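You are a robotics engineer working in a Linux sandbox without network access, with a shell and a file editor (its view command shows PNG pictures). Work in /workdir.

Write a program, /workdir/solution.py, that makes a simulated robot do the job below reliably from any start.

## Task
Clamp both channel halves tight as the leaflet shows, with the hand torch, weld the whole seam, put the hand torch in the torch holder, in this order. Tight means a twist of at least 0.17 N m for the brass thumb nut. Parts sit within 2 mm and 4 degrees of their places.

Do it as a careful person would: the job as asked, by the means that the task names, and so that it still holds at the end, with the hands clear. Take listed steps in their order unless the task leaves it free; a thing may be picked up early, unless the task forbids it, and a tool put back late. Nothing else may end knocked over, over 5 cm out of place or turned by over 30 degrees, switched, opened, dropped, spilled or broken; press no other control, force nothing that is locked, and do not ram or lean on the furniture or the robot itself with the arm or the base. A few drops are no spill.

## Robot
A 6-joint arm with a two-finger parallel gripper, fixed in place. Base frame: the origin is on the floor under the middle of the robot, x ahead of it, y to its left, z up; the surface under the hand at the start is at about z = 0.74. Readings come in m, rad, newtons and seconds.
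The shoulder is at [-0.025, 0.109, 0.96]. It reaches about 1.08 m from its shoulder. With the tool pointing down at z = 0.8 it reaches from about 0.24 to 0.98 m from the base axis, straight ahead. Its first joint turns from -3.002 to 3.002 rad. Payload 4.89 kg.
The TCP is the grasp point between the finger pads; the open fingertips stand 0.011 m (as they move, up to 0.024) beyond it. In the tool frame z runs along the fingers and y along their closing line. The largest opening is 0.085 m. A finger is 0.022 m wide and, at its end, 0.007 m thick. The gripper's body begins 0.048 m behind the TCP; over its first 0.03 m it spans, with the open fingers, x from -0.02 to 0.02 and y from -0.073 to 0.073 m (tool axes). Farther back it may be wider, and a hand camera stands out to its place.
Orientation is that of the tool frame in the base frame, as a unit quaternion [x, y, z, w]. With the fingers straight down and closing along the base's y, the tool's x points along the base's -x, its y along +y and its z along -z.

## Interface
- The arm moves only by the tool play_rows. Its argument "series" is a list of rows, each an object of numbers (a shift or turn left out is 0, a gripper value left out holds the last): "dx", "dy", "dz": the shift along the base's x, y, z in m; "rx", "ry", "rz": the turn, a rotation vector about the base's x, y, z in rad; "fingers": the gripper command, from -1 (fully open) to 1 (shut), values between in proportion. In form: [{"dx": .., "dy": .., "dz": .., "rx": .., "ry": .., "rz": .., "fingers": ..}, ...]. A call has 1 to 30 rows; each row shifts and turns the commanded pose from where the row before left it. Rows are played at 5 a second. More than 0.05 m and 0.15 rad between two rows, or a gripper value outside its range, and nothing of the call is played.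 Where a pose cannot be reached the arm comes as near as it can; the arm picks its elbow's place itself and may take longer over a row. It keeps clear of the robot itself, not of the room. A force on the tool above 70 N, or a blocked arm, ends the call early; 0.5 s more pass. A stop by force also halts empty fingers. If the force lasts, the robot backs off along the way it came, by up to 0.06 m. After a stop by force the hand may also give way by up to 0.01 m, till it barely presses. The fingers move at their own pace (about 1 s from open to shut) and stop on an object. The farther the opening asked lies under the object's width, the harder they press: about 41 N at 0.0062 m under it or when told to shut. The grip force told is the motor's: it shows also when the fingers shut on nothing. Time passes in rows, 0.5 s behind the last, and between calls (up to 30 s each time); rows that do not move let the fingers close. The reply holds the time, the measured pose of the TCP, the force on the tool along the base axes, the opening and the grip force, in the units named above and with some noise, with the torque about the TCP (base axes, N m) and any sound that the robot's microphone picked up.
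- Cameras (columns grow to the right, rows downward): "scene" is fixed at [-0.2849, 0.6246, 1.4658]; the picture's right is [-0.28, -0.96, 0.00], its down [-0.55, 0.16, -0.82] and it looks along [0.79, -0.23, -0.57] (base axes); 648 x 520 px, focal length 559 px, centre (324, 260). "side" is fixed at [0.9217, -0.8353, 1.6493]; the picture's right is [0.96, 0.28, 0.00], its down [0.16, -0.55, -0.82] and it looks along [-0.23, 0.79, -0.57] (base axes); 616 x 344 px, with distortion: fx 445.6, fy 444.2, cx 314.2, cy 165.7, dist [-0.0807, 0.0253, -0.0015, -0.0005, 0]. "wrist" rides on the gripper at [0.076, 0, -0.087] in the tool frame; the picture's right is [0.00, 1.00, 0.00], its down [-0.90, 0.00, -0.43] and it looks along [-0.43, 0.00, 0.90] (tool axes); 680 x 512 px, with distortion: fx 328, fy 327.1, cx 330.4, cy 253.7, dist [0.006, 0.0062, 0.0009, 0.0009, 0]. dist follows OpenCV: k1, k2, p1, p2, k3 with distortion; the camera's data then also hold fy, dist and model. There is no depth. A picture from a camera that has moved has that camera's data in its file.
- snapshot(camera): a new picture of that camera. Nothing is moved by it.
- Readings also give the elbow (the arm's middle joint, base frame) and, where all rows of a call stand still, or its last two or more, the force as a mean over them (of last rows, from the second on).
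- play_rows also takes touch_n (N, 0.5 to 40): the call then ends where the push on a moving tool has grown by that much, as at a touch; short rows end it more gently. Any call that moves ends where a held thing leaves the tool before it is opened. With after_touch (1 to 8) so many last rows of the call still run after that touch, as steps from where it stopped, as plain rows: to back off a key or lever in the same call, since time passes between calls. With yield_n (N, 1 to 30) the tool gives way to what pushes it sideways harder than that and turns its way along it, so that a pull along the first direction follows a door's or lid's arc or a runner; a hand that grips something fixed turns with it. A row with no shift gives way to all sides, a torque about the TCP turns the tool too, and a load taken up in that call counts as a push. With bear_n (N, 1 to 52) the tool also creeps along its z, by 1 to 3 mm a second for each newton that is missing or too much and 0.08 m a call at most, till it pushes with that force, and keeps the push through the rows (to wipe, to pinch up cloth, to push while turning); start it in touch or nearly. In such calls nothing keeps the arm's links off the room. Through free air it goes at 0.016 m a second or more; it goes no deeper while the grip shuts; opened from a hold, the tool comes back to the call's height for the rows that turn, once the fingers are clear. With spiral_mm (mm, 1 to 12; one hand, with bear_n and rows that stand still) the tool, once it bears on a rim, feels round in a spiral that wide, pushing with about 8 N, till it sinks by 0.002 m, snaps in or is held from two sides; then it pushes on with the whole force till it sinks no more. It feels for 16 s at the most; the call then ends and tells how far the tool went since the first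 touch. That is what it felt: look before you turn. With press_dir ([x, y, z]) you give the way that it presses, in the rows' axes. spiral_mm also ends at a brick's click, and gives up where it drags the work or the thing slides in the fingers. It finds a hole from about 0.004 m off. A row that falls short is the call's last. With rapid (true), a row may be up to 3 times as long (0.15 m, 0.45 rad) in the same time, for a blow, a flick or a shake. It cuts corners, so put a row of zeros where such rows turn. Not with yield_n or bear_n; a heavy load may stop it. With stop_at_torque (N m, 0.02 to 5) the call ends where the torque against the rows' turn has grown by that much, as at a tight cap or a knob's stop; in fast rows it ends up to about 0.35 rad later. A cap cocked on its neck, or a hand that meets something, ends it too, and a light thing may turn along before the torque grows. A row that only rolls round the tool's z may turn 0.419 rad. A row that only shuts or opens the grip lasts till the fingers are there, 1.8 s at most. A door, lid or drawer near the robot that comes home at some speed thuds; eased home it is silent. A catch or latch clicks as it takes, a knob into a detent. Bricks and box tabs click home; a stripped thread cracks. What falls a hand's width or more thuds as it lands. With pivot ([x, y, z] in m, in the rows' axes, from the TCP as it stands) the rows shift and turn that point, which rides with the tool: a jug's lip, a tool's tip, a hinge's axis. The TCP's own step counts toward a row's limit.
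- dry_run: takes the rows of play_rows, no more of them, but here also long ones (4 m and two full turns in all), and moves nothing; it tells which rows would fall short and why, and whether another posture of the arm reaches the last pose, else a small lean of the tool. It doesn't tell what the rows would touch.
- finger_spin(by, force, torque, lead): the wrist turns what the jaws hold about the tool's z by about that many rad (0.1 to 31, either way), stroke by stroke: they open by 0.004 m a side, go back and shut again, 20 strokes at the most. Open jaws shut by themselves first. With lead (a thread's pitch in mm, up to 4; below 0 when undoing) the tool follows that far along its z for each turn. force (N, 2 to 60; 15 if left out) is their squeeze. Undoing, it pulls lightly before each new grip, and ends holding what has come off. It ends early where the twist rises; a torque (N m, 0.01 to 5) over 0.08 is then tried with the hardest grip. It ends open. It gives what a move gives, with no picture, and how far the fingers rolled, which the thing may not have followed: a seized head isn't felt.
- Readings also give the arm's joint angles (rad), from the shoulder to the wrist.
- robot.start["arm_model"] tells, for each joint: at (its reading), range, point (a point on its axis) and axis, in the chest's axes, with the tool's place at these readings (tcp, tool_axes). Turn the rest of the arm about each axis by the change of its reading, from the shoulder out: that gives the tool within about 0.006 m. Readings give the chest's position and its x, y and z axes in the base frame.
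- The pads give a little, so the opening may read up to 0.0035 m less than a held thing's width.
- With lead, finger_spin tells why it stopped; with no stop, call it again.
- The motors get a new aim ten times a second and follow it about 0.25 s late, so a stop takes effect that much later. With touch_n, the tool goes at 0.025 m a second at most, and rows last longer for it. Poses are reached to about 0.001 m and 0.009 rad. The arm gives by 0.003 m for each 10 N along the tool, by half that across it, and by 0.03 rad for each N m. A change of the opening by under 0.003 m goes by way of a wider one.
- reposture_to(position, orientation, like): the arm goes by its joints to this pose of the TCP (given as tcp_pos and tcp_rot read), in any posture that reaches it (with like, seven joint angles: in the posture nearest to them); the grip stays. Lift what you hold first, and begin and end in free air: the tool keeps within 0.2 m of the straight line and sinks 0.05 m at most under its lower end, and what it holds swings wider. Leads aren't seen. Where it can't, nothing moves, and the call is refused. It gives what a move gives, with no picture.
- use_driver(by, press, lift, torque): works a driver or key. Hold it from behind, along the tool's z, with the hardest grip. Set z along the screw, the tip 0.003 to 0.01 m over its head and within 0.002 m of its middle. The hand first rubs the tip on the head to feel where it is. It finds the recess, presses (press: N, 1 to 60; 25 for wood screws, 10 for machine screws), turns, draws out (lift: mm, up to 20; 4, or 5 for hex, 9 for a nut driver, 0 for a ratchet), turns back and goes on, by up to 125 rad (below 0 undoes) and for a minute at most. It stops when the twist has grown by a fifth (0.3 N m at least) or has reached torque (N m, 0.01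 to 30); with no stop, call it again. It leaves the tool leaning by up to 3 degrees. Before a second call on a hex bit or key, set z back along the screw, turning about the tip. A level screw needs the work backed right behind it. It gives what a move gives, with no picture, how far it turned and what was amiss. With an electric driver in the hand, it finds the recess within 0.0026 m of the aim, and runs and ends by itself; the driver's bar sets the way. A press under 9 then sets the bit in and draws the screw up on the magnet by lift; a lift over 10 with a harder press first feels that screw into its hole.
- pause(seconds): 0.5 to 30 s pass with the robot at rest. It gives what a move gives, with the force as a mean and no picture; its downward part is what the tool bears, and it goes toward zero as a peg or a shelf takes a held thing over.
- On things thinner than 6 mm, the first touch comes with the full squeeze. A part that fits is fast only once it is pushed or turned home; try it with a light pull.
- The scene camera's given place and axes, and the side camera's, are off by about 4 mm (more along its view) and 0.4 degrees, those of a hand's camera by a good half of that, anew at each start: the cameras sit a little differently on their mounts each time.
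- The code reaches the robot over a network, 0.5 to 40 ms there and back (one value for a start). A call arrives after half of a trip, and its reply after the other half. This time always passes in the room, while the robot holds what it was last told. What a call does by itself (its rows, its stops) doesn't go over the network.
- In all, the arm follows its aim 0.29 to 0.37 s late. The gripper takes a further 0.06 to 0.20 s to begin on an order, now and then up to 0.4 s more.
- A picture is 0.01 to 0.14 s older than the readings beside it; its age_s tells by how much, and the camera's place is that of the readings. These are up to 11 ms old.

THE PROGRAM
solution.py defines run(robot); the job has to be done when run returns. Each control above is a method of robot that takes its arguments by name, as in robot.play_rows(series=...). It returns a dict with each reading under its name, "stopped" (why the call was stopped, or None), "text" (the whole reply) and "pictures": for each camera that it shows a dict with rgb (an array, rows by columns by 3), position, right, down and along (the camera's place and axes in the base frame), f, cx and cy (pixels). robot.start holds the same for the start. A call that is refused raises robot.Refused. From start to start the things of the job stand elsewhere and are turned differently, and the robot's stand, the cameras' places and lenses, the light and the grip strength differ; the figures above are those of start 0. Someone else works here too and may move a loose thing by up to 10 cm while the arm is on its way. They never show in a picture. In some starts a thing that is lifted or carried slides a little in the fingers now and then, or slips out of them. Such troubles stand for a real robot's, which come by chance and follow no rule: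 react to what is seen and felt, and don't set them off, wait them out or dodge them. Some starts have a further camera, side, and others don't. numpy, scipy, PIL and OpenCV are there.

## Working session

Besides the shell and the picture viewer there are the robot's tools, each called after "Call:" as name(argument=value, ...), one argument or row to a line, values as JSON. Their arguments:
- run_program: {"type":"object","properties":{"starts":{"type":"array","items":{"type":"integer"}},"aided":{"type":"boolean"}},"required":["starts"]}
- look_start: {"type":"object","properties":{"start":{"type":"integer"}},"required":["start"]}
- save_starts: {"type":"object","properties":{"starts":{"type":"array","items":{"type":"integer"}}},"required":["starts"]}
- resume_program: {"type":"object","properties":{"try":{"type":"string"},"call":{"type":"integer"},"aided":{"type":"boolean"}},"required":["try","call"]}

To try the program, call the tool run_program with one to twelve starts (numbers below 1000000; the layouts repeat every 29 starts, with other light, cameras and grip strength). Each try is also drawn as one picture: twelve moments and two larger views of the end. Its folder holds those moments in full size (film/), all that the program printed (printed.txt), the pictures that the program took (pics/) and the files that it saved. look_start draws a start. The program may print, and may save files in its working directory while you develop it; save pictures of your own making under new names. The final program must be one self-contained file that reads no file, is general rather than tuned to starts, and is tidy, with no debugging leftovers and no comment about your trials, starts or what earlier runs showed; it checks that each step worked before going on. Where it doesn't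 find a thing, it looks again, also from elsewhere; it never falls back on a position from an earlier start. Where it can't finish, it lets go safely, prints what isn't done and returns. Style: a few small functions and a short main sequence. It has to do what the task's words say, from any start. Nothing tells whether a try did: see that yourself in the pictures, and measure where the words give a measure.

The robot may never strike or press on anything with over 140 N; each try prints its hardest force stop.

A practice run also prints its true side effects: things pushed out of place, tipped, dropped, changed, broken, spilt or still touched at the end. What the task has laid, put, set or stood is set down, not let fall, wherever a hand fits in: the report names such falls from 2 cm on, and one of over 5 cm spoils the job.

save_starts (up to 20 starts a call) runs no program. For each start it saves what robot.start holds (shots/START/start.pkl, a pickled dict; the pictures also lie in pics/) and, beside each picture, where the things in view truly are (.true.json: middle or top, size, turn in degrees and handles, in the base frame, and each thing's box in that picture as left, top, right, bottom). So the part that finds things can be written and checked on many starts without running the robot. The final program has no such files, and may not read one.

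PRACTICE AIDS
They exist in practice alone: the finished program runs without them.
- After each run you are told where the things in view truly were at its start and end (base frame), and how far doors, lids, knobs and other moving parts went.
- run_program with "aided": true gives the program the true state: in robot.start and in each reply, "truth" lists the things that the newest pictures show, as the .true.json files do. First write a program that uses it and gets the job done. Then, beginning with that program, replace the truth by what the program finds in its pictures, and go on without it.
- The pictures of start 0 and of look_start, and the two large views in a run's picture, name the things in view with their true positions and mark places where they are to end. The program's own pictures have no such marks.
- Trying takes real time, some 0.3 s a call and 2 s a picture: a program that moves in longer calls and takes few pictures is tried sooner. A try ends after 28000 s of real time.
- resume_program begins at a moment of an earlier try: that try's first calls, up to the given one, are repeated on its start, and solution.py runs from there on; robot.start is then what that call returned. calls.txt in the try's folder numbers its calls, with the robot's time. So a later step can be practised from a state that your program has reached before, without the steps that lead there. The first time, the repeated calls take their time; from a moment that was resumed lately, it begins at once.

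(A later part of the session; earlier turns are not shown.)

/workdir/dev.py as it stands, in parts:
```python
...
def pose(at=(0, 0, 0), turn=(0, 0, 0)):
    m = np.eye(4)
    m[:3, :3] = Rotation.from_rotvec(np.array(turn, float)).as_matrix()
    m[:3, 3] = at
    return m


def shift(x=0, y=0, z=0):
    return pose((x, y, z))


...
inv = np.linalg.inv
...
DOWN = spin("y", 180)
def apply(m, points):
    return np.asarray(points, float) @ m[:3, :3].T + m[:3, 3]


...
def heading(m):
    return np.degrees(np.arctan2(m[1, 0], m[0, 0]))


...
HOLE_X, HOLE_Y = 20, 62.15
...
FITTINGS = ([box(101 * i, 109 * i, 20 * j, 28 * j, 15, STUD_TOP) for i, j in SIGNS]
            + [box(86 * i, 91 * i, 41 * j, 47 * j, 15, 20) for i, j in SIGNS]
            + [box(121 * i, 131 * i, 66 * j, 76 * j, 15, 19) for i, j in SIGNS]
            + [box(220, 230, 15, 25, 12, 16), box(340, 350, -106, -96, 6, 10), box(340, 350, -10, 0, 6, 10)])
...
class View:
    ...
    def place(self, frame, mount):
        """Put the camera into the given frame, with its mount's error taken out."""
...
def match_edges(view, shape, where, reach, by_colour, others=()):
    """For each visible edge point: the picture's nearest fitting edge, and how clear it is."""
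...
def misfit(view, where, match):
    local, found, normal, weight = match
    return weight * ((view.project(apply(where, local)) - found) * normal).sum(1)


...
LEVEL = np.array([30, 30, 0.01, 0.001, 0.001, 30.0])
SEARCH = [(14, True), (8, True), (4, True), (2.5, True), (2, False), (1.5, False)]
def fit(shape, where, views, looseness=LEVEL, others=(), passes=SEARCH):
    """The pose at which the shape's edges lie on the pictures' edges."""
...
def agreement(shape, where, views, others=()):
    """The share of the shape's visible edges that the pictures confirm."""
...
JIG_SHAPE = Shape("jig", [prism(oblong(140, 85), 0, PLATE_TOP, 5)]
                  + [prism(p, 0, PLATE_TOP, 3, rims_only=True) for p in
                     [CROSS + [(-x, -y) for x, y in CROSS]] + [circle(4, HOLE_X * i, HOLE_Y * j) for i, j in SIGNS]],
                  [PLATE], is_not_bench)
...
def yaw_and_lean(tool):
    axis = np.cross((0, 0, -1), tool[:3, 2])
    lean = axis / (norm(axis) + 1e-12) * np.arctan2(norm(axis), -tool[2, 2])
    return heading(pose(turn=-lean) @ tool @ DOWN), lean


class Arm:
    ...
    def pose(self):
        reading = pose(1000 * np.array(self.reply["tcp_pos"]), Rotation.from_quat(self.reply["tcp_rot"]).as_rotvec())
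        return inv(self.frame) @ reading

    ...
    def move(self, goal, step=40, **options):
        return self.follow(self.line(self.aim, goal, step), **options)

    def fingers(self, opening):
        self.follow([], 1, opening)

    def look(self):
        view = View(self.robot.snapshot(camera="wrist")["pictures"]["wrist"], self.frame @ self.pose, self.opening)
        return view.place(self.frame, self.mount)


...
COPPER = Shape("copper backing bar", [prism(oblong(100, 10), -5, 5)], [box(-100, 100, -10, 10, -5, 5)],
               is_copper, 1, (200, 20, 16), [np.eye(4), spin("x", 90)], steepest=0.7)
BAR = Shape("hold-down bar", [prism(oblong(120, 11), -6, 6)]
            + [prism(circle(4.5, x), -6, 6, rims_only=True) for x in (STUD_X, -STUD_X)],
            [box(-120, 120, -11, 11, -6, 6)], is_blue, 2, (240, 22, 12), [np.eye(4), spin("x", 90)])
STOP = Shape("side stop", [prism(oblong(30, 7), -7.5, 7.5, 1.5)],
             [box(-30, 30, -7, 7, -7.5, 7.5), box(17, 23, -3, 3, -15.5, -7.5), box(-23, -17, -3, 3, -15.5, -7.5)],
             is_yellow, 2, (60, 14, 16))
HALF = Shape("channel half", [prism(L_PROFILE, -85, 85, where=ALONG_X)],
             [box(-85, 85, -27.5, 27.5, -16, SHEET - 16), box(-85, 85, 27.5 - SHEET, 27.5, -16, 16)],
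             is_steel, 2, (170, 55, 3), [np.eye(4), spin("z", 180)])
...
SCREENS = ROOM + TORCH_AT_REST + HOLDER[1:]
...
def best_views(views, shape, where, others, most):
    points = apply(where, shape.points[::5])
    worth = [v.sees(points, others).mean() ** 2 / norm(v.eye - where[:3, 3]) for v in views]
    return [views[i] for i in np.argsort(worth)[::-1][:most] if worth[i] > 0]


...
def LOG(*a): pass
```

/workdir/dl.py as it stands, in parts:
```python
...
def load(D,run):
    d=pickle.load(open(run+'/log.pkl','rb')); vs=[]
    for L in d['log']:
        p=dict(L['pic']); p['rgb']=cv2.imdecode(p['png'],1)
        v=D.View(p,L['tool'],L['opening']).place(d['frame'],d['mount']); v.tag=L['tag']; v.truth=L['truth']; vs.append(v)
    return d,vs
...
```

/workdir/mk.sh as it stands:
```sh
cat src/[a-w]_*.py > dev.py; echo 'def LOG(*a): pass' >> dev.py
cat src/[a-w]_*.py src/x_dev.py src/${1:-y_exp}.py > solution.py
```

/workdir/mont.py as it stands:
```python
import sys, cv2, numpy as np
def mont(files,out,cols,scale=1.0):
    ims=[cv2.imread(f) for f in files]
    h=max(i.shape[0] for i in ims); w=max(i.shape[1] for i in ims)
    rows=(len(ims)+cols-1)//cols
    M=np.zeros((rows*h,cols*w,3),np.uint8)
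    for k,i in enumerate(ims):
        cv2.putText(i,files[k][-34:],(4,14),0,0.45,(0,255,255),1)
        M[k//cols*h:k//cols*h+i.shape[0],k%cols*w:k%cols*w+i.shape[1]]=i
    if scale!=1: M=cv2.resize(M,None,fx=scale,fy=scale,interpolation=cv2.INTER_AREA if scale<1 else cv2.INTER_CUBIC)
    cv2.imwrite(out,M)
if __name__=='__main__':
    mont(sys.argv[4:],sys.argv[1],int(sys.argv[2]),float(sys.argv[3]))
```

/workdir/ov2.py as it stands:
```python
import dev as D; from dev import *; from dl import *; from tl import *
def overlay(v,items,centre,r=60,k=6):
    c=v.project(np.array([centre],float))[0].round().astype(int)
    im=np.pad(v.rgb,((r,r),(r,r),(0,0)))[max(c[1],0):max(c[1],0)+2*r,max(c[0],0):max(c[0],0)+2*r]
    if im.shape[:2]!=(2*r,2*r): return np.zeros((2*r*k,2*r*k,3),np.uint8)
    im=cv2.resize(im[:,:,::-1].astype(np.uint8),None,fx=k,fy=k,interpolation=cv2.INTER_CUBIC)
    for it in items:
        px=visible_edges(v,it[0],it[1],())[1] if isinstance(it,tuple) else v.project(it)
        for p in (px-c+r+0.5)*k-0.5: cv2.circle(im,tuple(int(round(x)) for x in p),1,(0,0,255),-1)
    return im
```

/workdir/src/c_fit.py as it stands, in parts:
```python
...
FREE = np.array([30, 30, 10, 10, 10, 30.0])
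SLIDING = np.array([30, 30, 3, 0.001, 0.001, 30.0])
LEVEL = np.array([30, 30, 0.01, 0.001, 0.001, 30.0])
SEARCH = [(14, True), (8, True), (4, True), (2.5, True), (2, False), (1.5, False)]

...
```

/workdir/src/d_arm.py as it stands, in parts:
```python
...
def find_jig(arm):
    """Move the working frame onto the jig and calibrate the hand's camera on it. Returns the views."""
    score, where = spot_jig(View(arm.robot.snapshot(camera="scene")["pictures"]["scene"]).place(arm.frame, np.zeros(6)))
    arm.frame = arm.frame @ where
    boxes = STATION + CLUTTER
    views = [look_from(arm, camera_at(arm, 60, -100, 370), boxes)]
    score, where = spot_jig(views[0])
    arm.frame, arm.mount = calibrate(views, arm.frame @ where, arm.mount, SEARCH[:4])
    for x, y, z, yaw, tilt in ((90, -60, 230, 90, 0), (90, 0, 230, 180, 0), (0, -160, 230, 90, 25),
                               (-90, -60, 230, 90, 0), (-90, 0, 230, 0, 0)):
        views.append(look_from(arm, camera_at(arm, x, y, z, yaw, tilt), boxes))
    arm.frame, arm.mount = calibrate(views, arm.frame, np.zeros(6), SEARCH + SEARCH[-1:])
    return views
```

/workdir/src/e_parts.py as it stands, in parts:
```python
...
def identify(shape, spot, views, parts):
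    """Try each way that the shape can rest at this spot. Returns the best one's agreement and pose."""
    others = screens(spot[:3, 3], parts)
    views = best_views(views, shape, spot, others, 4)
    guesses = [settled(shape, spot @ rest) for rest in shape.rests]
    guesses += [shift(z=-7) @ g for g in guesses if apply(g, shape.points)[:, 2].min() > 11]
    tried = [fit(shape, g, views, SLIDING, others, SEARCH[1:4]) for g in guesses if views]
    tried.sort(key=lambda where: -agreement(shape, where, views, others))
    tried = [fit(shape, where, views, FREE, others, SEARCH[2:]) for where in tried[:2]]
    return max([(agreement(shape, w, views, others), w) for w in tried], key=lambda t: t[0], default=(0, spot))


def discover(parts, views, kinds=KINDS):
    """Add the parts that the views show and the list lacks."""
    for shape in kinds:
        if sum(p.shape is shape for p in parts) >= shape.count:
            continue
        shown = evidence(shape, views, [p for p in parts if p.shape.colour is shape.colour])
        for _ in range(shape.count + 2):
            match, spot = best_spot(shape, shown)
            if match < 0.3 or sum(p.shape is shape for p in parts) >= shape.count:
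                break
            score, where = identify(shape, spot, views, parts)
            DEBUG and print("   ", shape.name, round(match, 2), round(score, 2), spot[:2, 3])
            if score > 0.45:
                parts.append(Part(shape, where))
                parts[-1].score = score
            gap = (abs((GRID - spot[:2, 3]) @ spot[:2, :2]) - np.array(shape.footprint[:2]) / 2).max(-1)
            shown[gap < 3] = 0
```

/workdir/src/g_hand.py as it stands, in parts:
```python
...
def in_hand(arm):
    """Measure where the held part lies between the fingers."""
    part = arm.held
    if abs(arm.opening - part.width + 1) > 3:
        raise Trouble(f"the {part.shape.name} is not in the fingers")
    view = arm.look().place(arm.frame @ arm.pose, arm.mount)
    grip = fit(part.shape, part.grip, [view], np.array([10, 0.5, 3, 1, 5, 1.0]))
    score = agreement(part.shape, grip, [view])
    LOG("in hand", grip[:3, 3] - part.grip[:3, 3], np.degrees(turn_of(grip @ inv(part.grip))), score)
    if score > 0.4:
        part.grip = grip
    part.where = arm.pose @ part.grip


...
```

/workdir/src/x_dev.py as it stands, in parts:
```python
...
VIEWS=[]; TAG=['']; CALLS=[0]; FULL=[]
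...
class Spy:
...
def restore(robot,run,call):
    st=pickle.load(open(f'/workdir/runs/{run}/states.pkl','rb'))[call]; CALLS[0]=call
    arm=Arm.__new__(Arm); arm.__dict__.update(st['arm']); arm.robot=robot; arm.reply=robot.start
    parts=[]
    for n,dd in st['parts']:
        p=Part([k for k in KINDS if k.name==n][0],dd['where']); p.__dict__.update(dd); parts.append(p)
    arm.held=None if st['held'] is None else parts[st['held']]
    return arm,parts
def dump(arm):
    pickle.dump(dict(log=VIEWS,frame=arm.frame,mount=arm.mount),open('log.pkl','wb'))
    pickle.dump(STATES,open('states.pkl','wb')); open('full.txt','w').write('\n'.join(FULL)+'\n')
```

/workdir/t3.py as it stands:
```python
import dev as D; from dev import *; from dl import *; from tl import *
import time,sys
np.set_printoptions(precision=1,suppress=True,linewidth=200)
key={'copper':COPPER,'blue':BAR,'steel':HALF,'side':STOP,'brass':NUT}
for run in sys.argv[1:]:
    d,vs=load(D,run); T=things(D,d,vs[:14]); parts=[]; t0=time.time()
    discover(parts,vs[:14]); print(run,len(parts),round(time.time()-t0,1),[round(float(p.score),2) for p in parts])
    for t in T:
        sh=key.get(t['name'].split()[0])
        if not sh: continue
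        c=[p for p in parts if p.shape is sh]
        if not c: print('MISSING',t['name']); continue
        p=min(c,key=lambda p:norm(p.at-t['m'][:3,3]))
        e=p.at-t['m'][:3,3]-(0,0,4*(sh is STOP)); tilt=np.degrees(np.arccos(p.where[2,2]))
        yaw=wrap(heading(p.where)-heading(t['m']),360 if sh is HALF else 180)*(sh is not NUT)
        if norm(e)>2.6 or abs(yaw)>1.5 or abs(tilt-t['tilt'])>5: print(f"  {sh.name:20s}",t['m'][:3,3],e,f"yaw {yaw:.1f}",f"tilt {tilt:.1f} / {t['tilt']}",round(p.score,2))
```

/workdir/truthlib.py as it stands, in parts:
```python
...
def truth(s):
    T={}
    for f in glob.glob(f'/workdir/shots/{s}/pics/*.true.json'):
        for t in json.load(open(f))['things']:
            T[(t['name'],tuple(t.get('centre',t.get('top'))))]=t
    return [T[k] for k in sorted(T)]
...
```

```bash
cd /workdir; cat runs/007_start14/full.txt | cut -c1-520 | grep -v "touch_n': 12"
```

```text
[29] copper backing bar [ -0.02 135.02  16.73] 0.10 0.95
[29] hold-down bar [-280.19   64.58   17.77] 0.11 0.78
[29] hold-down bar [-279.82  116.74   19.04] 0.00 0.77
[29] channel half [-232.96 -151.62   16.57] 113.56 0.77
[29] channel half [-262.65  -15.15   18.37] 0.22 0.83
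[29] side stop [ 377.39 -177.23   15.42] 112.86 0.97
[29] side stop [  34.7  -118.68   15.95] -3.40 0.93
[29] thumb nut [-105.63 -138.01    9.42] 19.02 0.82
[29] thumb nut [ 198.29 -178.9     9.14] -12.62 0.85
[29] thumb nut [432.94  22.14   8.49] 26.93 0.83
[29] thumb nut [  91.09 -156.06    9.79] 23.08 0.82
[29] == checkpoint survey cpu 21.81
[31] hover [ 0.21  0.27 -0.  ] -0.05 0.93
[33] at grasp [ 0.01 -0.64 -0.51] [-0.21  0.21 -0.2 ]
[34] shut 19.80 [-0.02 -0.4  -0.07]
[35] lifted 19.80 [ 0.24 -0.05 -3.13]
[37] in hand [0. 0. 0.] [ 0. -0. -0.] 0.00
[37] == checkpoint over copper backing bar cpu 22.24
[38] align [-0.91 -0.3   1.31 -0.13 -0.08 -0.04]
[39] align [-0.06 -0.02  1.11  0.3   0.1  -0.19]
[40] align [-0.06 -0.16  0.21  0.3   0.1  -0.19]
[41] align [-0.13 -0.09  0.31 -0.13 -0.08  0.42]
[42] align [-0.13 -0.09  0.31 -0.13 -0.08  0.42]
[43]   > play_rows {'bear_n': 10, 'spiral_mm': 3} t 83.20 F [0.0, 0.0, -1.4] M [-0.04, -0.08, 0.05] w 0.02 | joints allow a turn about the tool's z of: [1.745, -4.189] / the tool went since the first touch: [-0.0014, -0.0007, -0.0104] / stopped in row 5: it sank and bears again, or is held from two sides; the commanded pose is now the measured one
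[43] seated [-0.46 -1.32 -0.49] [-0.15 -0.16  0.09] [ 0.21 -0.48  3.12]
[48] check [ 0.04 -0.6  -0.71] [-0.15 -0.16 -0.01] 0.96
[48] == checkpoint placed copper backing bar cpu 22.43
[50] hover [-0.21  0.01  0.  ] -0.22 0.96
[52] at grasp [ 0.74 -0.64 -0.26] [-1.06 -0.21 -0.5 ]
[53] shut 13.80 [ 0.31  0.06 -0.03]
[54] lifted 13.80 [-0.01  0.25 -1.08]
[56] in hand [ 1.32 -1.02 -0.78] [-1.33  2.06 -0.35] 0.76
[56] == checkpoint over side stop cpu 23.22
[57] align [-2.19  1.56 -0.    0.13  0.07 -0.24]
[58] align [-0.27 -0.06  0.7   0.17 -0.03 -0.24]
[59] align [-0.2   0.57 -0.    0.14  0.07  0.27]
[60] align [-0.13  0.5   0.4   0.14  0.07  0.27]
[61] align [ 0.36 -0.56 -0.3  -0.24 -0.21  0.27]
[62]   > play_rows {'bear_n': 10, 'spiral_mm': 3} t 114.40 F [0.1, 0.2, 0.3] M [-0.02, -0.01, 0.0] w 0.01 | joints allow a turn about the tool's z of: [4.887, -1.047] / the tool went since the first touch: [0.0003, -0.0005, -0.0086] / stopped in row 5: it sank and bears again, or is held from two sides; the commanded pose is now the measured one
[62] seated [-0.29 -0.15  0.59] [ 0.58  0.5  -0.01] [-0.11 -1.93  5.74]
[67] check [-0.8   0.07  3.42] [ 0.58  0.5  -0.12] 0.76
[67] == checkpoint placed side stop cpu 23.41
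[69] hover [ 0.08 -0.05  0.  ] -0.22 0.87
[71] at grasp [ 0.53 -0.02 -1.67] [ 0.57 -0.56  1.5 ]
[72] shut 14.30 [0.1  0.17 0.02]
[73] lifted 14.30 [ 0.05 -0.02 -1.05]
[75] in hand [-0.36  1.01 -0.12] [ 0.69  0.35 -0.2 ] 0.89
[75] == checkpoint over side stop cpu 23.98
[76] align [ 0.04 -0.38  1.98  0.3   0.21 -0.07]
[77] align [ 0.82 -1.3   0.18  0.09  0.12  0.03]
[78] align [ 0.18 -0.38 -0.62  0.09  0.12  0.03]
[79] align [ 0.18 -0.38 -0.62  0.09  0.12  0.03]
[80] align [-0.1   0.61  0.08  0.09  0.12  0.03]
[81]   > play_rows {'bear_n': 10, 'spiral_mm': 3} t 145.20 F [-0.2, 0.7, -0.6] M [-0.01, -0.01, 0.03] w 0.01 | joints allow a turn about the tool's z of: [1.745, -4.189] / the tool went since the first touch: [0.0001, -0.0007, 0.0] / stopped in row 5: it sank and bears again, or is held from two sides; the commanded pose is now the measured one
[81] seated [ 0.71 -0.45  0.54] [0.78 0.49 0.33] [-0.19 -0.36  6.  ]
[86] check [-0.53 -0.41  3.45] [0.78 0.49 0.39] 0.78
[86] == checkpoint placed side stop cpu 24.25
[88] hover [-0.3  -0.32  0.01] -0.05 0.79
[90] at grasp [ 0.08 -0.99 -0.47] [-0.85 -0.28  0.  ]
[91] shut 2.50 [-0.25  0.11  0.26]
[92] lifted 2.50 [-0.23 -0.27 -3.42]
[94] in hand [ 0.94  1.12 -1.27] [-0.7 -0.5  0.2] 0.71
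[94] == checkpoint over channel half cpu 25.16
[95] align [-0.89  0.35  0.29  0.04 -0.02  0.16]
[96] align [-0.54 -0.43  0.29  0.04 -0.02  0.16]
[97] align [-0.54 -0.43  0.19  0.04 -0.02  0.16]
[98] align [ 0.59 -0.14  1.29 -0.06 -0.07 -0.35]
[99] align [ 0.38 -0.07  0.39 -0.21  0.    0.16]
[100]   > play_rows {'touch_n': 5} t 173.30 F [2.5, -1.6, 0.2] M [0.11, 0.03, 0.03] w 0.00 | joints allow a turn about the tool's z of: [1.745, -4.189]
[100] down [-0.56 -2.54  3.15] [2.9  0.64 0.2 ]
[101]   > play_rows {'touch_n': 4} t 175.20 F [-1.4, -1.7, -2.8] M [-0.09, -0.06, -0.02] w 0.00 | joints allow a turn about the tool's z of: [1.745, -4.189]
[101] out [-0.15  0.85  1.83] [ 0.21 -2.2  -2.8 ]
[102]   > play_rows {'touch_n': 6} t 176.70 F [0.1, -0.4, -3.4] M [0.04, 0.02, 0.03] w 0.00 | joints allow a turn about the tool's z of: [1.745, -4.189] / stopped in row 5: the force on the tool changed by as much as was asked; the commanded pose now lies on the row's line, as far along as the tool got
[102] seated [-0.28  1.01  1.37] [-0.17 -0.28 -0.01] [ 0.35 -0.22 -3.4 ]
[107] check [-0.34  0.76  0.32] [-0.17 -0.28 -0.02] 0.88
[107] == checkpoint placed channel half cpu 25.40
[109] hover [ 0.02  0.69 -0.  ] -0.37 0.81
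[111] at grasp [ 1.57  1.33 -1.27] [ 0.64 -0.21  0.4 ]
[112] shut 2.90 [ 0.11 -0.25 -0.27]
[113] lifted 2.90 [ 0.12 -0.03 -2.98]
[115] in hand [-1.01  0.61  0.91] [1.03 0.97 0.11] 0.66
[115] == checkpoint over channel half cpu 26.46
[116] align [-0.99 -0.04  1.22 -0.25 -0.22  0.11]
[117] align [-0.85 -0.18  0.42 -0.25 -0.22  0.11]
[118] align [-0.    0.1   0.41  0.32 -0.1  -0.36]
[119] align [-0.07  0.31 -0.69 -0.09 -0.02  0.  ]
[120]   > play_rows {'touch_n': 5} t 207.00 F [0.2, -0.9, -1.4] M [0.03, 0.04, 0.01] w 0.00 | joints allow a turn about the tool's z of: [1.745, -4.189]
[120] down [ 0.42 -2.48  3.7 ] [ 0.78 -0.5  -1.4 ]
[121]   > play_rows {'touch_n': 4} t 208.80 F [2.7, 1.6, -3.8] M [0.06, -0.05, -0.05] w 0.00 | joints allow a turn about the tool's z of: [1.745, -4.189]
[121] out [0.3  1.39 2.33] [ 0.77  3.04 -3.81]
[122]   > play_rows {'touch_n': 6} t 210.50 F [1.0, 1.4, -3.2] M [0.01, -0.01, -0.01] w 0.00 | joints allow a turn about the tool's z of: [1.745, -4.189] / stopped in row 6: the force on the tool changed by as much as was asked; the commanded pose now lies on the row's line, as far along as the tool got
[122] seated [0.23 1.34 2.11] [-0.24  0.04 -0.11] [-0.29  1.69 -3.2 ]
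[127] check [0.63 0.56 0.1 ] [-0.24  0.04  0.02] 0.75
[127] == checkpoint placed channel half cpu 26.72
[129] hover [ 0.47 -0.2   0.  ] -0.11 0.77
[131] at grasp [ 0.77 -0.95 -0.25] [0.43 0.14 1.  ]
[132] shut 22.50 [ 0.13 -0.26  0.01]
[133] lifted 22.50 [-0.07 -0.07 -1.56]
[135] in hand [ 2.96 -1.11  1.51] [-0.4   1.28 -0.22] 0.76
[135] == checkpoint over hold-down bar cpu 27.33
[136] align [-0.95  1.64 -0.29  0.    0.05 -0.47]
[137] align [-0.39  0.22  0.41 -0.41 -0.13  0.15]
[138] align [-0.6   0.01  0.31  0.07  0.19  0.04]
[139] align [-0.53 -0.06  0.31  0.07  0.19  0.04]
[140] align [ 0.67 -0.27 -0.29  0.07  0.19  0.04]
[141]   > play_rows {'bear_n': 10, 'spiral_mm': 3} t 242.80 F [0.9, 0.1, 0.0] M [0.01, 0.01, -0.02] w 0.02 | joints allow a turn about the tool's z of: [4.887, -1.047] / the tool went since the first touch: [0.0024, -0.002, -0.0207] / stopped in row 5: it sank and bears again, or is held from two sides; the commanded pose is now the measured one
[141] seated [ 2.42  0.76 -2.09] [-0.35  0.19 -0.14] [ 0.29 -0.52  4.69]
[146] check [3.92 0.74 2.04] [-0.35  0.19 -0.04] 0.88
[146] == checkpoint placed hold-down bar cpu 27.56
[148] hover [-0.15 -0.29  0.  ] 0.01 0.86
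[150] at grasp [ 0.76 -0.15  0.48] [-0.07  0.64  0.3 ]
[151] shut 0.20 [ 0.18 -1.44  4.53]
[152] lifted 0.20 [ 0.02 -0.28  0.21]
```

View /workdir/runs/007_start14/film.png

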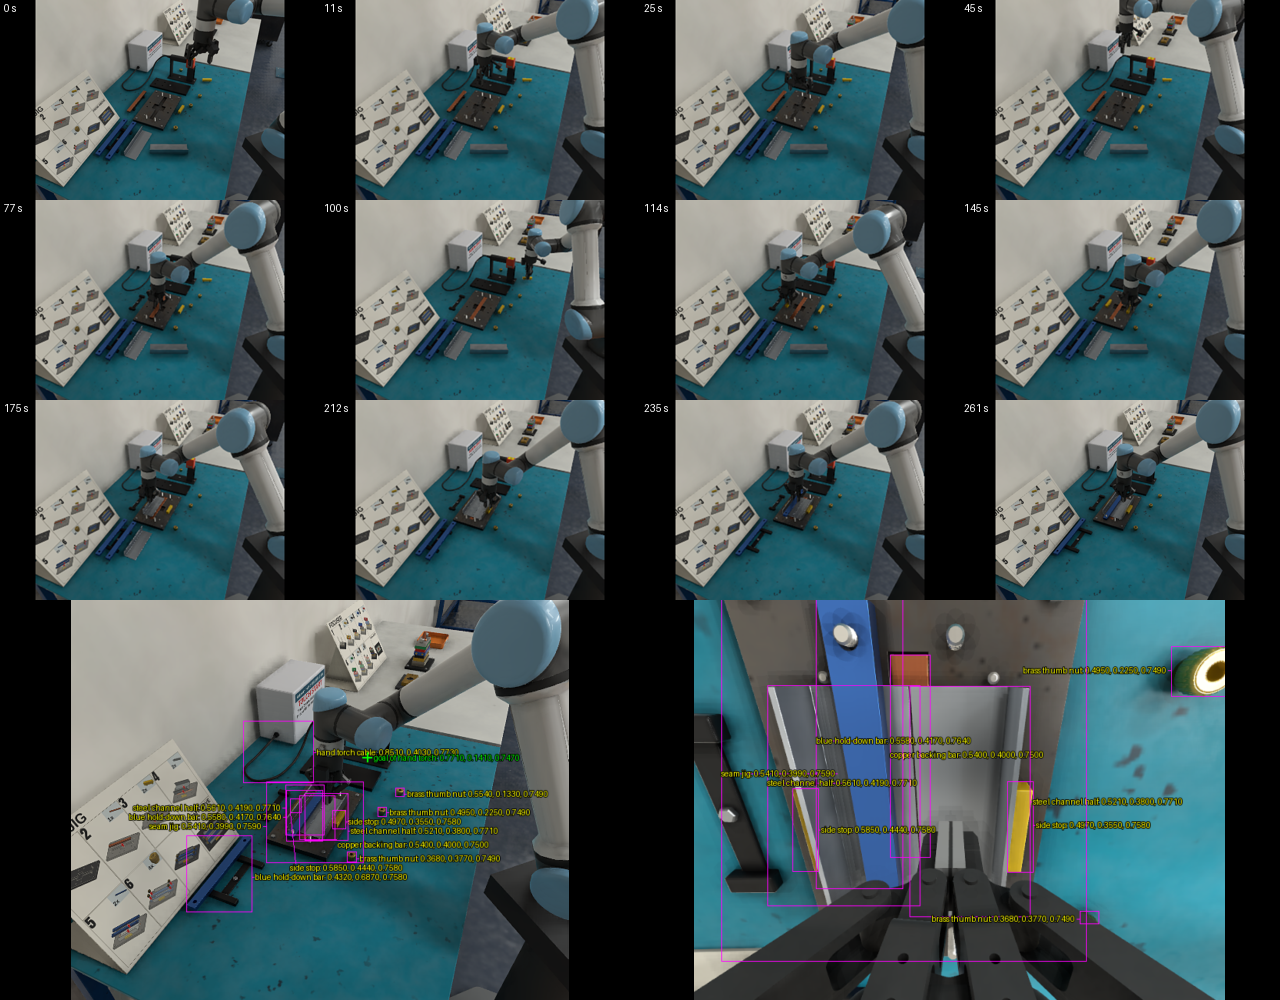

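```bash
cd /workdir && tail -7 runs/007_start14/full.txt | cut -c1-400; tail -8 runs/007_start14/calls.txt; ls runs/007_start14/film; cat > show.py <<'E'
import sys,glob,pickle,cv2,numpy as np
run=glob.glob(f'runs/{sys.argv[1]}*')[0]; d=pickle.load(open(run+'/log.pkl','rb')); want=[int(a) for a in sys.argv[3:]]
ims=[]
for L in d['log']:
    if L['tag'][0] in want:
        im=cv2.imdecode(L['pic']['png'],1)[:,:,::-1].copy(); cv2.putText(im,str(L['tag']),(4,20),0,0.7,(0,255,255),2); ims.append(im)
cols=int(sys.argv[2])
while len(ims)%cols: ims.append(0*ims[0])
M=np.vstack([np.hstack(ims[i:i+cols]) for i in range(0,len(ims),cols)]); k=min(1,1400/M.shape[1])
cv2.imwrite('v/a.png',cv2.resize(M,None,fx=k,fy=k,interpolation=cv2.INTER_AREA))
print([L['tag'][0] for L in d['log']])
E
python3 show.py 007 3 37 56 94 135 146 148
```

```text
[146] check [3.92 0.74 2.04] [-0.35  0.19 -0.04] 0.88
[146] == checkpoint placed hold-down bar cpu 27.56
[148] hover [-0.15 -0.29  0.  ] 0.01 0.86
[150]   > play_rows {'touch_n': 12} t 254.80 F [0.4, 0.5, 0.3] M [-0.04, 0.0, -0.01] w 0.04 | joints allow a turn about the tool's z of: [4.538, -1.571]
[150] at grasp [ 0.76 -0.15  0.48] [-0.07  0.64  0.3 ]
[151] shut 0.20 [ 0.18 -1.44  4.53]
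[152] lifted 0.20 [ 0.02 -0.28  0.21]
146 248.1 s snapshot
147 251.3 s play_rows
148 251.3 s snapshot
149 253.3 s play_rows
150 254.8 s play_rows
151 256.2 s play_rows
152 257.8 s play_rows
153 261.3 s play_rows
00_0s.png
01_11s.png
02_25s.png
03_45s.png
04_77s.png
05_100s.png
06_114s.png
07_145s.png
08_175s.png
09_212s.png
10_235s.png
11_261s.png
[3, 5, 7, 9, 11, 13, 15, 17, 19, 21, 23, 25, 27, 29, 31, 37, 44, 48, 50, 56, 63, 67, 69, 75, 82, 86, 88, 94, 103, 107, 109, 115, 123, 127, 129, 135, 142, 146, 148]
```

View /workdir/v/a.png

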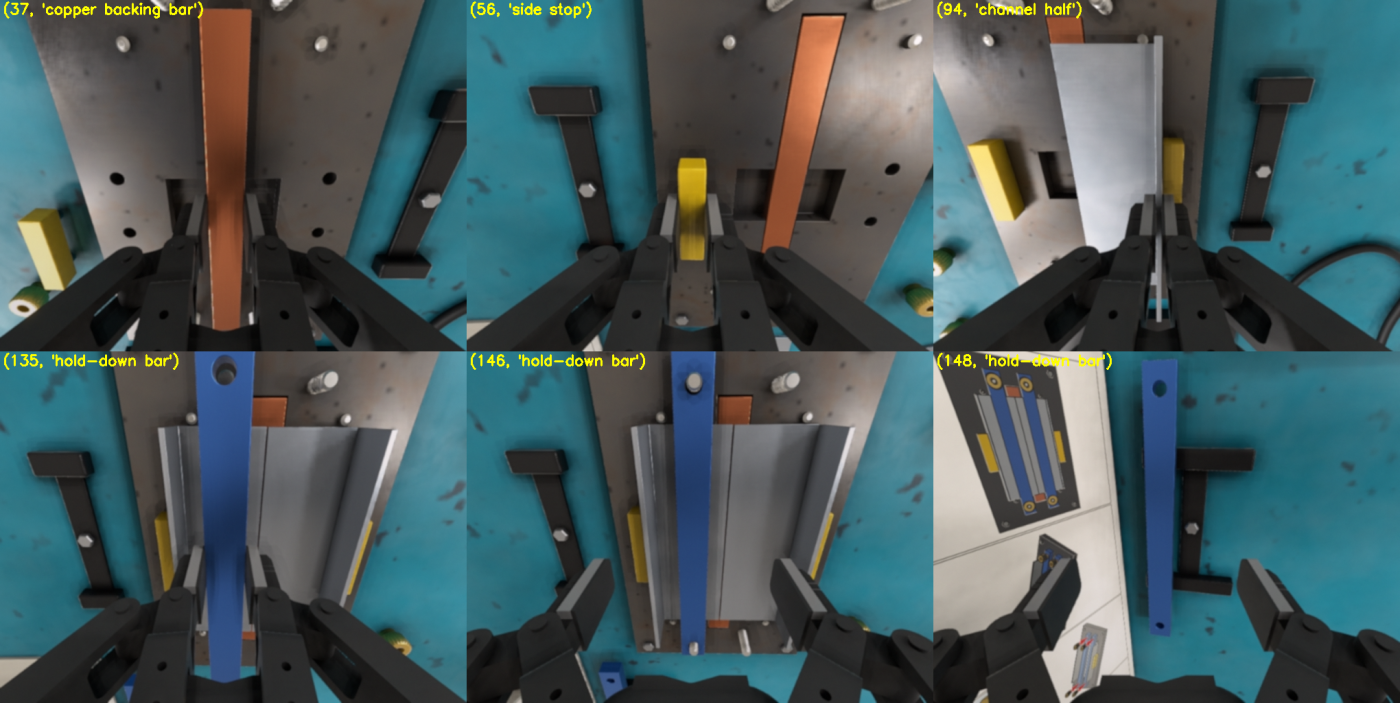

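```bash
cd /workdir && cat > src/y_tmp.py <<'E'
def run(robot):
    robot=Spy(robot); arm,parts=restore(robot,'007_start14',146); arm.told_aim=arm.frame@arm.pose
    def tr(r):
        for t in r.get('truth',[]):
            if t['name'].startswith('blue'): print(apply(inv(arm.frame),1e3*np.array(t['centre'])),t['tilt'],end=' ')
        print(arm.pose[:3,3],arm.opening,arm.force)
    try:
        CALLS[0]=149
        arm.look(); tr(dict(truth=VIEWS[-1]['truth']))
        arm.move(shift(z=-18)@arm.aim,6,touch_n=12)
        arm.look(); tr(dict(truth=VIEWS[-1]['truth']))
        arm.fingers(0)
        arm.look(); tr(dict(truth=VIEWS[-1]['truth']))
    finally: dump(arm)
E
sh mk.sh y_tmp
```

```text
(no output)
```

Call:
resume_program(
  try="007_start14",
  call=149,
  aided=true,
)

```text
start 14: the program ran to its end; ended at 256 s after 5 calls; force stops 0; side effects: hold down is still touched; picture: runs/008_start14/film.png
truly, at the start (base frame, m): copper backing bar middle [0.637, 0.495, 0.757], turned -45.0 degrees; side stop middle [0.482, 0.291, 0.751], turned 132.0 degrees; steel channel half middle [0.269, 0.457, 0.756], turned 69.0 degrees; blue hold-down bar middle [0.388, 0.643, 0.758], turned -45.0 degrees; side stop middle [0.682, 0.007, 0.751], turned -112.0 degrees; steel channel half middle [0.345, 0.575, 0.756], turned -45.0 degrees; blue hold-down bar middle [0.425, 0.679, 0.758], turned -45.0 degrees; brass thumb nut middle [0.495, 0.225, 0.749], turned -32.0 degrees; brass thumb nut middle [0.554, 0.133, 0.749], turned 62.0 degrees; brass thumb nut middle [0.368, 0.377, 0.749], turned 158.0 degrees; brass thumb nut middle [0.862, 0.108, 0.749], turned -57.0 degrees; hand torch middle [0.786, 0.156, 0.829], turned -45.0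 degrees; seam jig middle [0.541, 0.399, 0.759], turned -45.0 degrees; torch holder top [0.771, 0.141, 0.747], turned -45.0 degrees
truly, at the end (base frame, m): copper backing bar middle [0.54, 0.4, 0.75], turned -45.0 degrees; side stop middle [0.497, 0.355, 0.758], turned 135.0 degrees; steel channel half middle [0.561, 0.419, 0.771], turned -45.0 degrees; blue hold-down bar middle [0.558, 0.417, 0.764], turned -45.0 degrees; side stop middle [0.585, 0.444, 0.758], turned -45.0 degrees; steel channel half middle [0.521, 0.38, 0.771], turned 135.0 degrees; blue hold-down bar middle [0.43, 0.685, 0.758], turned -45.0 degrees; brass thumb nut middle [0.495, 0.225, 0.749], turned -32.0 degrees; brass thumb nut middle [0.554, 0.133, 0.749], turned 62.0 degrees; brass thumb nut middle [0.368, 0.377, 0.749], turned 158.0 degrees; brass thumb nut middle [0.862, 0.108, 0.749], turned -57.0 degrees; hand torch middle [0.786, 0.156, 0.829], turned -45.0 degrees; seam jig middle [0.541, 0.399, 0.759], turned -45.0 degrees; torch holder top [0.771, 0.141, 0.747], turned -45.0 degrees; jig leaflet middle [0.465, 0.833, 0.873], turned -44.0 degrees
[-0.65 23.44 23.55] 0 [-279.98  114.59   17.67] 0 [-266.29  107.94   60.36] 37.900000000000006 [0.49 0.35 0.1 ]
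[-0.65 23.44 23.55] 0 [-279.98  114.59   17.67] 0 [-266.66  109.12   43.66] 37.900000000000006 [-0.71  0.28  0.5 ]
[-0.65 23.44 23.55] 0 [-280.69  122.37   17.65] 0 [-266.66  109.26   47.16] 0.1 [ 0.08 -1.41  4.98]
```

```bash
cd /workdir && python3 - <<'E'
from ov2 import *
np.set_printoptions(precision=2,suppress=True,linewidth=200)
st=pickle.load(open('runs/007_start14/states.pkl','rb'))[29]
for n,p in st['parts']: print(n,p['where'][:3,3],np.degrees(yaw_and_lean(p['where']@DOWN)[1]))
d,vs=load(D,'runs/007_start14'); V={v.tag[0]:v for v in vs}
w=st['parts'][2][1]['where']; use=best_views(vs[:14],BAR,w,SCREENS,4)
lv=shift(-280,116,18)
print([v.eye for v in use],agreement(BAR,w,use),agreement(BAR,lv,use))
cv2.imwrite('v/a.png',np.vstack([np.hstack([overlay(v,[(BAR,q)],(-280,116,18),40,4) for v in use]) for q in (w,lv)]))
E
```

```text
copper backing bar [ -0.02 135.02  16.73] [2.7  0.15 0.  ]
hold-down bar [-280.19   64.58   17.77] [3.3  0.22 0.  ]
hold-down bar [-279.82  116.74   19.04] [9.39 0.1  0.  ]
channel half [-232.96 -151.62   16.57] [ 0.21 -0.85  0.  ]
channel half [-262.65  -15.15   18.37] [0.56 1.07 0.  ]
side stop [ 377.39 -177.23   15.42] [0.17 0.39 0.  ]
side stop [  34.7  -118.68   15.95] [-0.25  0.4   0.  ]
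thumb nut [-105.63 -138.01    9.42] [-0.24 -0.   -0.  ]
thumb nut [ 198.29 -178.9     9.14] [ 0.44 -0.21  0.  ]
thumb nut [432.94  22.14   8.49] [6.92 2.44 0.  ]
thumb nut [  91.09 -156.06    9.79] [-0.47  0.53  0.  ]
[array([-301.33,  -67.96,  349.43]), array([-299.79, -298.27,  350.37]), array([  -1.81, -164.94,  231.33]), array([  0.16,  32.51, 350.21])] 0.7663179922964523 0.8201102359388848
```

View /workdir/v/a.png

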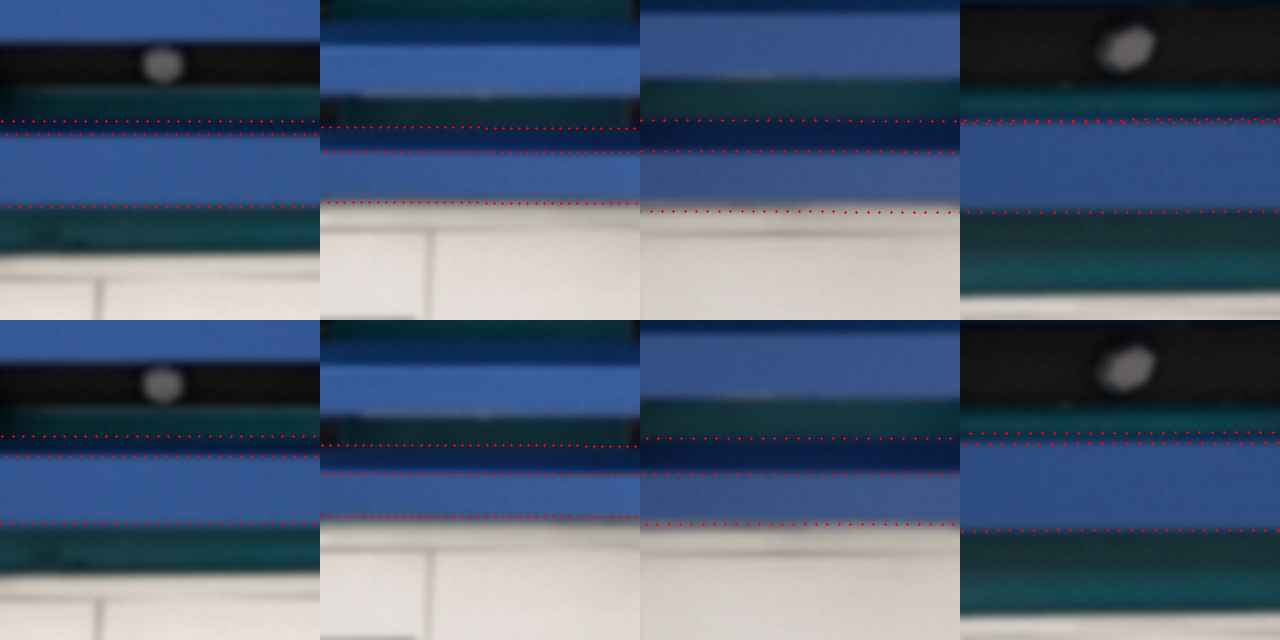

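```bash
cd /workdir && cat > t9.py <<'E'
from ov2 import *
np.set_printoptions(precision=2,suppress=True,linewidth=200)
d,vs=load(D,'runs/007_start14'); V={v.tag[0]:v for v in vs}
for g in (1,1.6,2.2):
  print('gamma',g)
  for tag,sh,w in ((48,COPPER,shift(z=10)),(67,STOP,shift(0,HOLE_Y,22.5)),(86,STOP,shift(0,-HOLE_Y,22.5)),(107,HALF,shift(0,27.5,31)),(146,BAR,shift(0,24,24)),(48,JIG_SHAPE,np.eye(4)),(67,JIG_SHAPE,np.eye(4)),(86,JIG_SHAPE,np.eye(4))):
    v=V[tag]; keep=v.rgb; v.rgb=(keep/128)**g*128
    q=fit(sh,w,[v],np.array([30,30,30,.001,.001,30]),FITTINGS[:4],SEARCH[4:]*2); q2=fit(sh,w,[v],LEVEL,FITTINGS[:4],SEARCH[4:]*2); m=match_edges(v,sh,q2,2,False); e=misfit(v,q2,m[:3]+(1,))[m[3]>.5]
    print('  ',sh.name,q[:3,3]-w[:3,3],q2[:3,3]-w[:3,3],round(heading(q2),2),'bias',np.median(e).round(2),np.std(e).round(2)); v.rgb=keep
cv2.imwrite('v/a.png',np.hstack([overlay(V[67],[(STOP,shift(0,HOLE_Y,22.5))],(0,62,22),70,5),overlay(V[146],[(BAR,shift(0,24,24))],(-95,24,22),70,5)]))
E
python3 t9.py
```

```text
gamma 1
   copper backing bar [ 0.09 -0.58 -0.52] [ 0.13 -0.56 -0.  ] -0.0 bias 0.17 0.42
   side stop [-0.17  0.02  0.16] [-0.24  0.03  0.  ] -0.14 bias -0.12 0.35
   side stop [ 0.12 -0.46  0.55] [ 0.44 -0.45  0.  ] 0.31 bias -0.22 0.37
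   channel half [-0.16  0.75  0.57] [-0.16  0.72  0.  ] -0.06 bias -0.36 0.44
   hold-down bar [0.26 0.82 0.72] [0.12 0.82 0.  ] -0.05 bias -0.09 0.62
   jig [ 0.03 -0.07  0.32] [ 0.17 -0.09  0.01] -0.01 bias -0.11 0.65
   jig [0.25 0.   0.52] [ 0.04 -0.18  0.  ] 0.2 bias -0.24 0.66
   jig [-0.14 -0.4   0.49] [ 0.1  -0.34  0.  ] -0.01 bias -0.05 0.78
gamma 1.6
   copper backing bar [ 0.1  -0.54 -0.62] [ 0.16 -0.51 -0.  ] 0.01 bias 0.27 0.38
   side stop [-0.71  0.05 -1.26] [-0.24  0.03 -0.  ] -0.05 bias 0.17 0.39
   side stop [ 0.8  -0.41 -0.58] [ 0.56 -0.42 -0.  ] 0.34 bias 0.16 0.33
   channel half [-0.14  0.61  0.07] [-0.15  0.61  0.  ] 0.02 bias -0.05 0.44
   hold-down bar [-0.47  0.77  0.19] [-0.04  0.76  0.  ] -0.04 bias -0.04 0.56
   jig [ 0.12 -0.06  0.18] [ 0.28 -0.07  0.  ] 0.0 bias -0.06 0.7
   jig [ 0.19 -0.09  0.29] [ 0.1  -0.17  0.  ] 0.18 bias -0.16 0.73
   jig [ 0.56  0.24 -0.86] [ 0.15 -0.12 -0.  ] 0.03 bias 0.14 0.79
gamma 2.2
   copper backing bar [-0.06 -0.59 -3.19] [ 0.39 -0.44 -0.  ] -0.02 bias 0.39 0.42
   side stop [-1.53  0.03 -2.52] [-0.23  0.02 -0.  ] -0.0 bias 0.45 0.39
   side stop [ 1.39 -0.43 -2.03] [ 0.49 -0.44 -0.  ] 0.37 bias 0.36 0.35
   channel half [-0.13  0.56 -0.3 ] [-0.13  0.59 -0.  ] 0.02 bias 0.03 0.45
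   hold-down bar [-1.06  0.73 -0.28] [-1.04  0.72 -0.  ] -0.03 bias 0.07 0.57
   jig [ 0.65 -0.02 -0.02] [ 0.66 -0.02 -0.  ] 0.04 bias 0.03 0.7
   jig [ 0.22 -0.1   0.2 ] [ 0.14 -0.18  0.  ] 0.18 bias -0.1 0.76
   jig [ 0.55  0.25 -0.73] [ 0.11 -0.01 -0.  ] 0.02 bias 0.23 0.64
```

View /workdir/v/a.png

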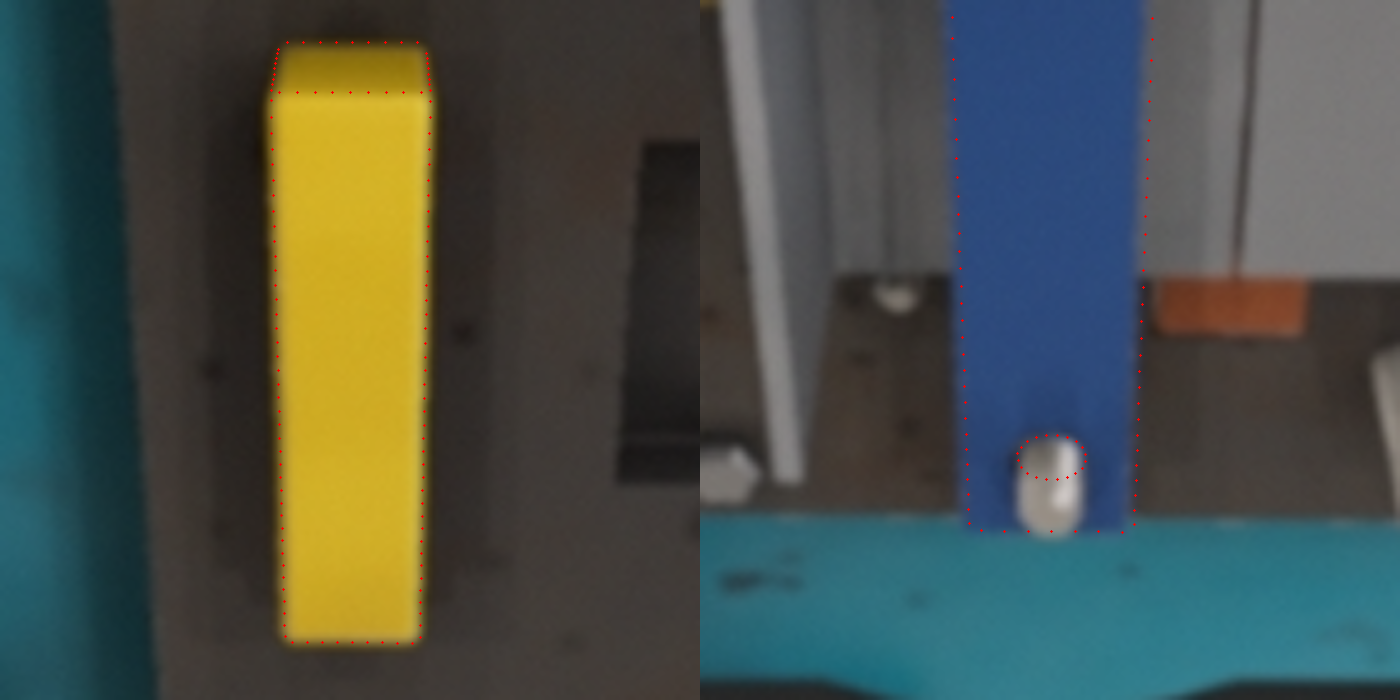

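```bash
cd /workdir && python3 - <<'E'
from truthlib import *
for t in truth(14):
    if 'torch' in t['name']: print(t)
E
python3 - <<'E'
p='/workdir/src/c_fit.py'; s=open(p).read()
s=s.replace('''SEARCH = [(14, True), (8, True), (4, True), (2.5, True), (2, False), (1.5, False)]''','''COARSE = [(14, True), (8, True), (4, True)]
FINE = [(3, False), (2, False), (1.5, False)]
SEARCH = COARSE + FINE''')
s=s.replace("LEVEL = np.array([30, 30, 0.01,","LEVEL = np.array([30, 30, 0.001,")
open(p,'w').write(s)
p='/workdir/src/d_arm.py'; s=open(p).read()
s=s.replace("arm.mount, SEARCH[:4])","arm.mount, COARSE)").replace("SEARCH + SEARCH[-1:]","SEARCH + FINE[-1:]")
open(p,'w').write(s)
p='/workdir/src/e_parts.py'; s=open(p).read()
old=s[s.index("    guesses += [shift(z=-7)"):s.index("def discover")]
new='''    guesses += [shift(z=-8) @ g for g in guesses if apply(g, shape.points)[:, 2].min() > 11]
    if not views:
        return 0, spot

    def rated(where, doubt=0):
        return agreement(shape, where, views, others) - doubt, where

    level = sorted((rated(fit(shape, g, views, LEVEL, others, SEARCH[1:])) for g in guesses), key=lambda t: -t[0])
    leaning = [rated(fit(shape, where, views, FREE, others, SEARCH[2:] + FINE[1:]), 0.07) for _, where in level[:2]]
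    return max(level + leaning, key=lambda t: t[0])


'''
s=s.replace(old,new)
open(p,'w').write(s)
p='/workdir/src/g_hand.py'; s=open(p).read()
old=s[s.index("    view = arm.look().place"):s.index('    LOG("in hand"')]
new='''    views = [arm.look().place(arm.frame @ arm.pose @ DOWN, arm.mount)]
    rough = fit(part.shape, DOWN @ part.grip, views, np.array([10, 0.3, 0.1, 0.001, 0.1, 0.1]), (), COARSE)
    where = fit(part.shape, rough, views, np.array([10, 0.5, 2, 0.1, 3, 1]), (), FINE + FINE[1:])
    score, grip = agreement(part.shape, where, views), DOWN @ where
'''
s=s.replace(old,new)
open(p,'w').write(s)
E
sh mk.sh; export OMP_NUM_THREADS=1 OPENBLAS_NUM_THREADS=1; (python3 t3.py runs/005_start13 runs/005_start2 runs/006_start1 runs/006_start20 > v/o1.txt 2>&1 &  python3 t3.py runs/006_start2[345] runs/006_start9 > v/o2.txt 2>&1; wait); cat v/o1.txt v/o2.txt
```

```text
{'name': 'hand torch', 'centre': [0.786, 0.156, 0.829], 'size': [0.036, 0.182, 0.148], 'yaw': -45.0, 'tilt': 0, 'foot_top_z': [0.755, 0.903], 'box': [342, 141, 417, 179]}
{'name': 'torch holder', 'top': [0.771, 0.141, 0.747], 'size': [0.072, 0.19], 'yaw': -45.0}
runs/005_start13 11 24.7 [0.95, 0.88, 0.92, 0.85, 0.84, 0.92, 0.97, 0.87, 0.86, 0.74, 0.77]
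  thumb nut            [299.2  -1.3  11.6] [-0.8 -0.1 -2.6] yaw 0.0 tilt 0.0 / 161 0.74
runs/005_start2 11 24.8 [0.97, 0.92, 0.8, 0.72, 0.87, 0.96, 0.88, 0.69, 0.79, 0.72, 0.84]
runs/006_start1 11 23.2 [0.97, 0.87, 0.94, 0.85, 0.71, 0.94, 0.86, 0.78, 0.83, 0.83, 0.83]
runs/006_start20 11 23.3 [0.95, 0.86, 0.91, 0.79, 0.79, 0.94, 0.95, 0.85, 0.84, 0.78, 0.77]
/workdir/t3.py:14: RuntimeWarning: invalid value encountered in arccos
  e=p.at-t['m'][:3,3]-(0,0,4*(sh is STOP)); tilt=np.degrees(np.arccos(p.where[2,2]))
runs/006_start23 11 29.1 [0.98, 0.97, 0.89, 0.78, 0.8, 0.95, 0.94, 0.8, 0.71, 0.83, 0.79]
  thumb nut            [ 299.1 -112.    11.7] [-1.5  0.8 -2.7] yaw -0.0 tilt 0.0 / 162 0.71
runs/006_start24 11 24.7 [0.98, 0.85, 0.92, 0.73, 0.88, 0.97, 0.97, 0.86, 0.86, 0.78, 0.81]
runs/006_start25 11 22.7 [0.98, 0.82, 0.95, 0.8, 0.77, 0.91, 0.89, 0.78, 0.72, 0.84, 0.83]
runs/006_start9 11 26.4 [0.94, 0.93, 0.85, 0.83, 0.88, 0.97, 0.95, 0.71, 0.84, 0.78, 0.78]
```

```bash
cd /workdir && ls runs/004_start4/pics/*wrist.png | wc -l && python3 - <<'E'
import pickle,cv2,numpy as np,glob
fs=sorted(glob.glob('runs/004_start4/pics/*wrist.png'))
from mont import mont
mont(fs[:20],'v/a.png',5,0.4)
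E
```

```text
30
```

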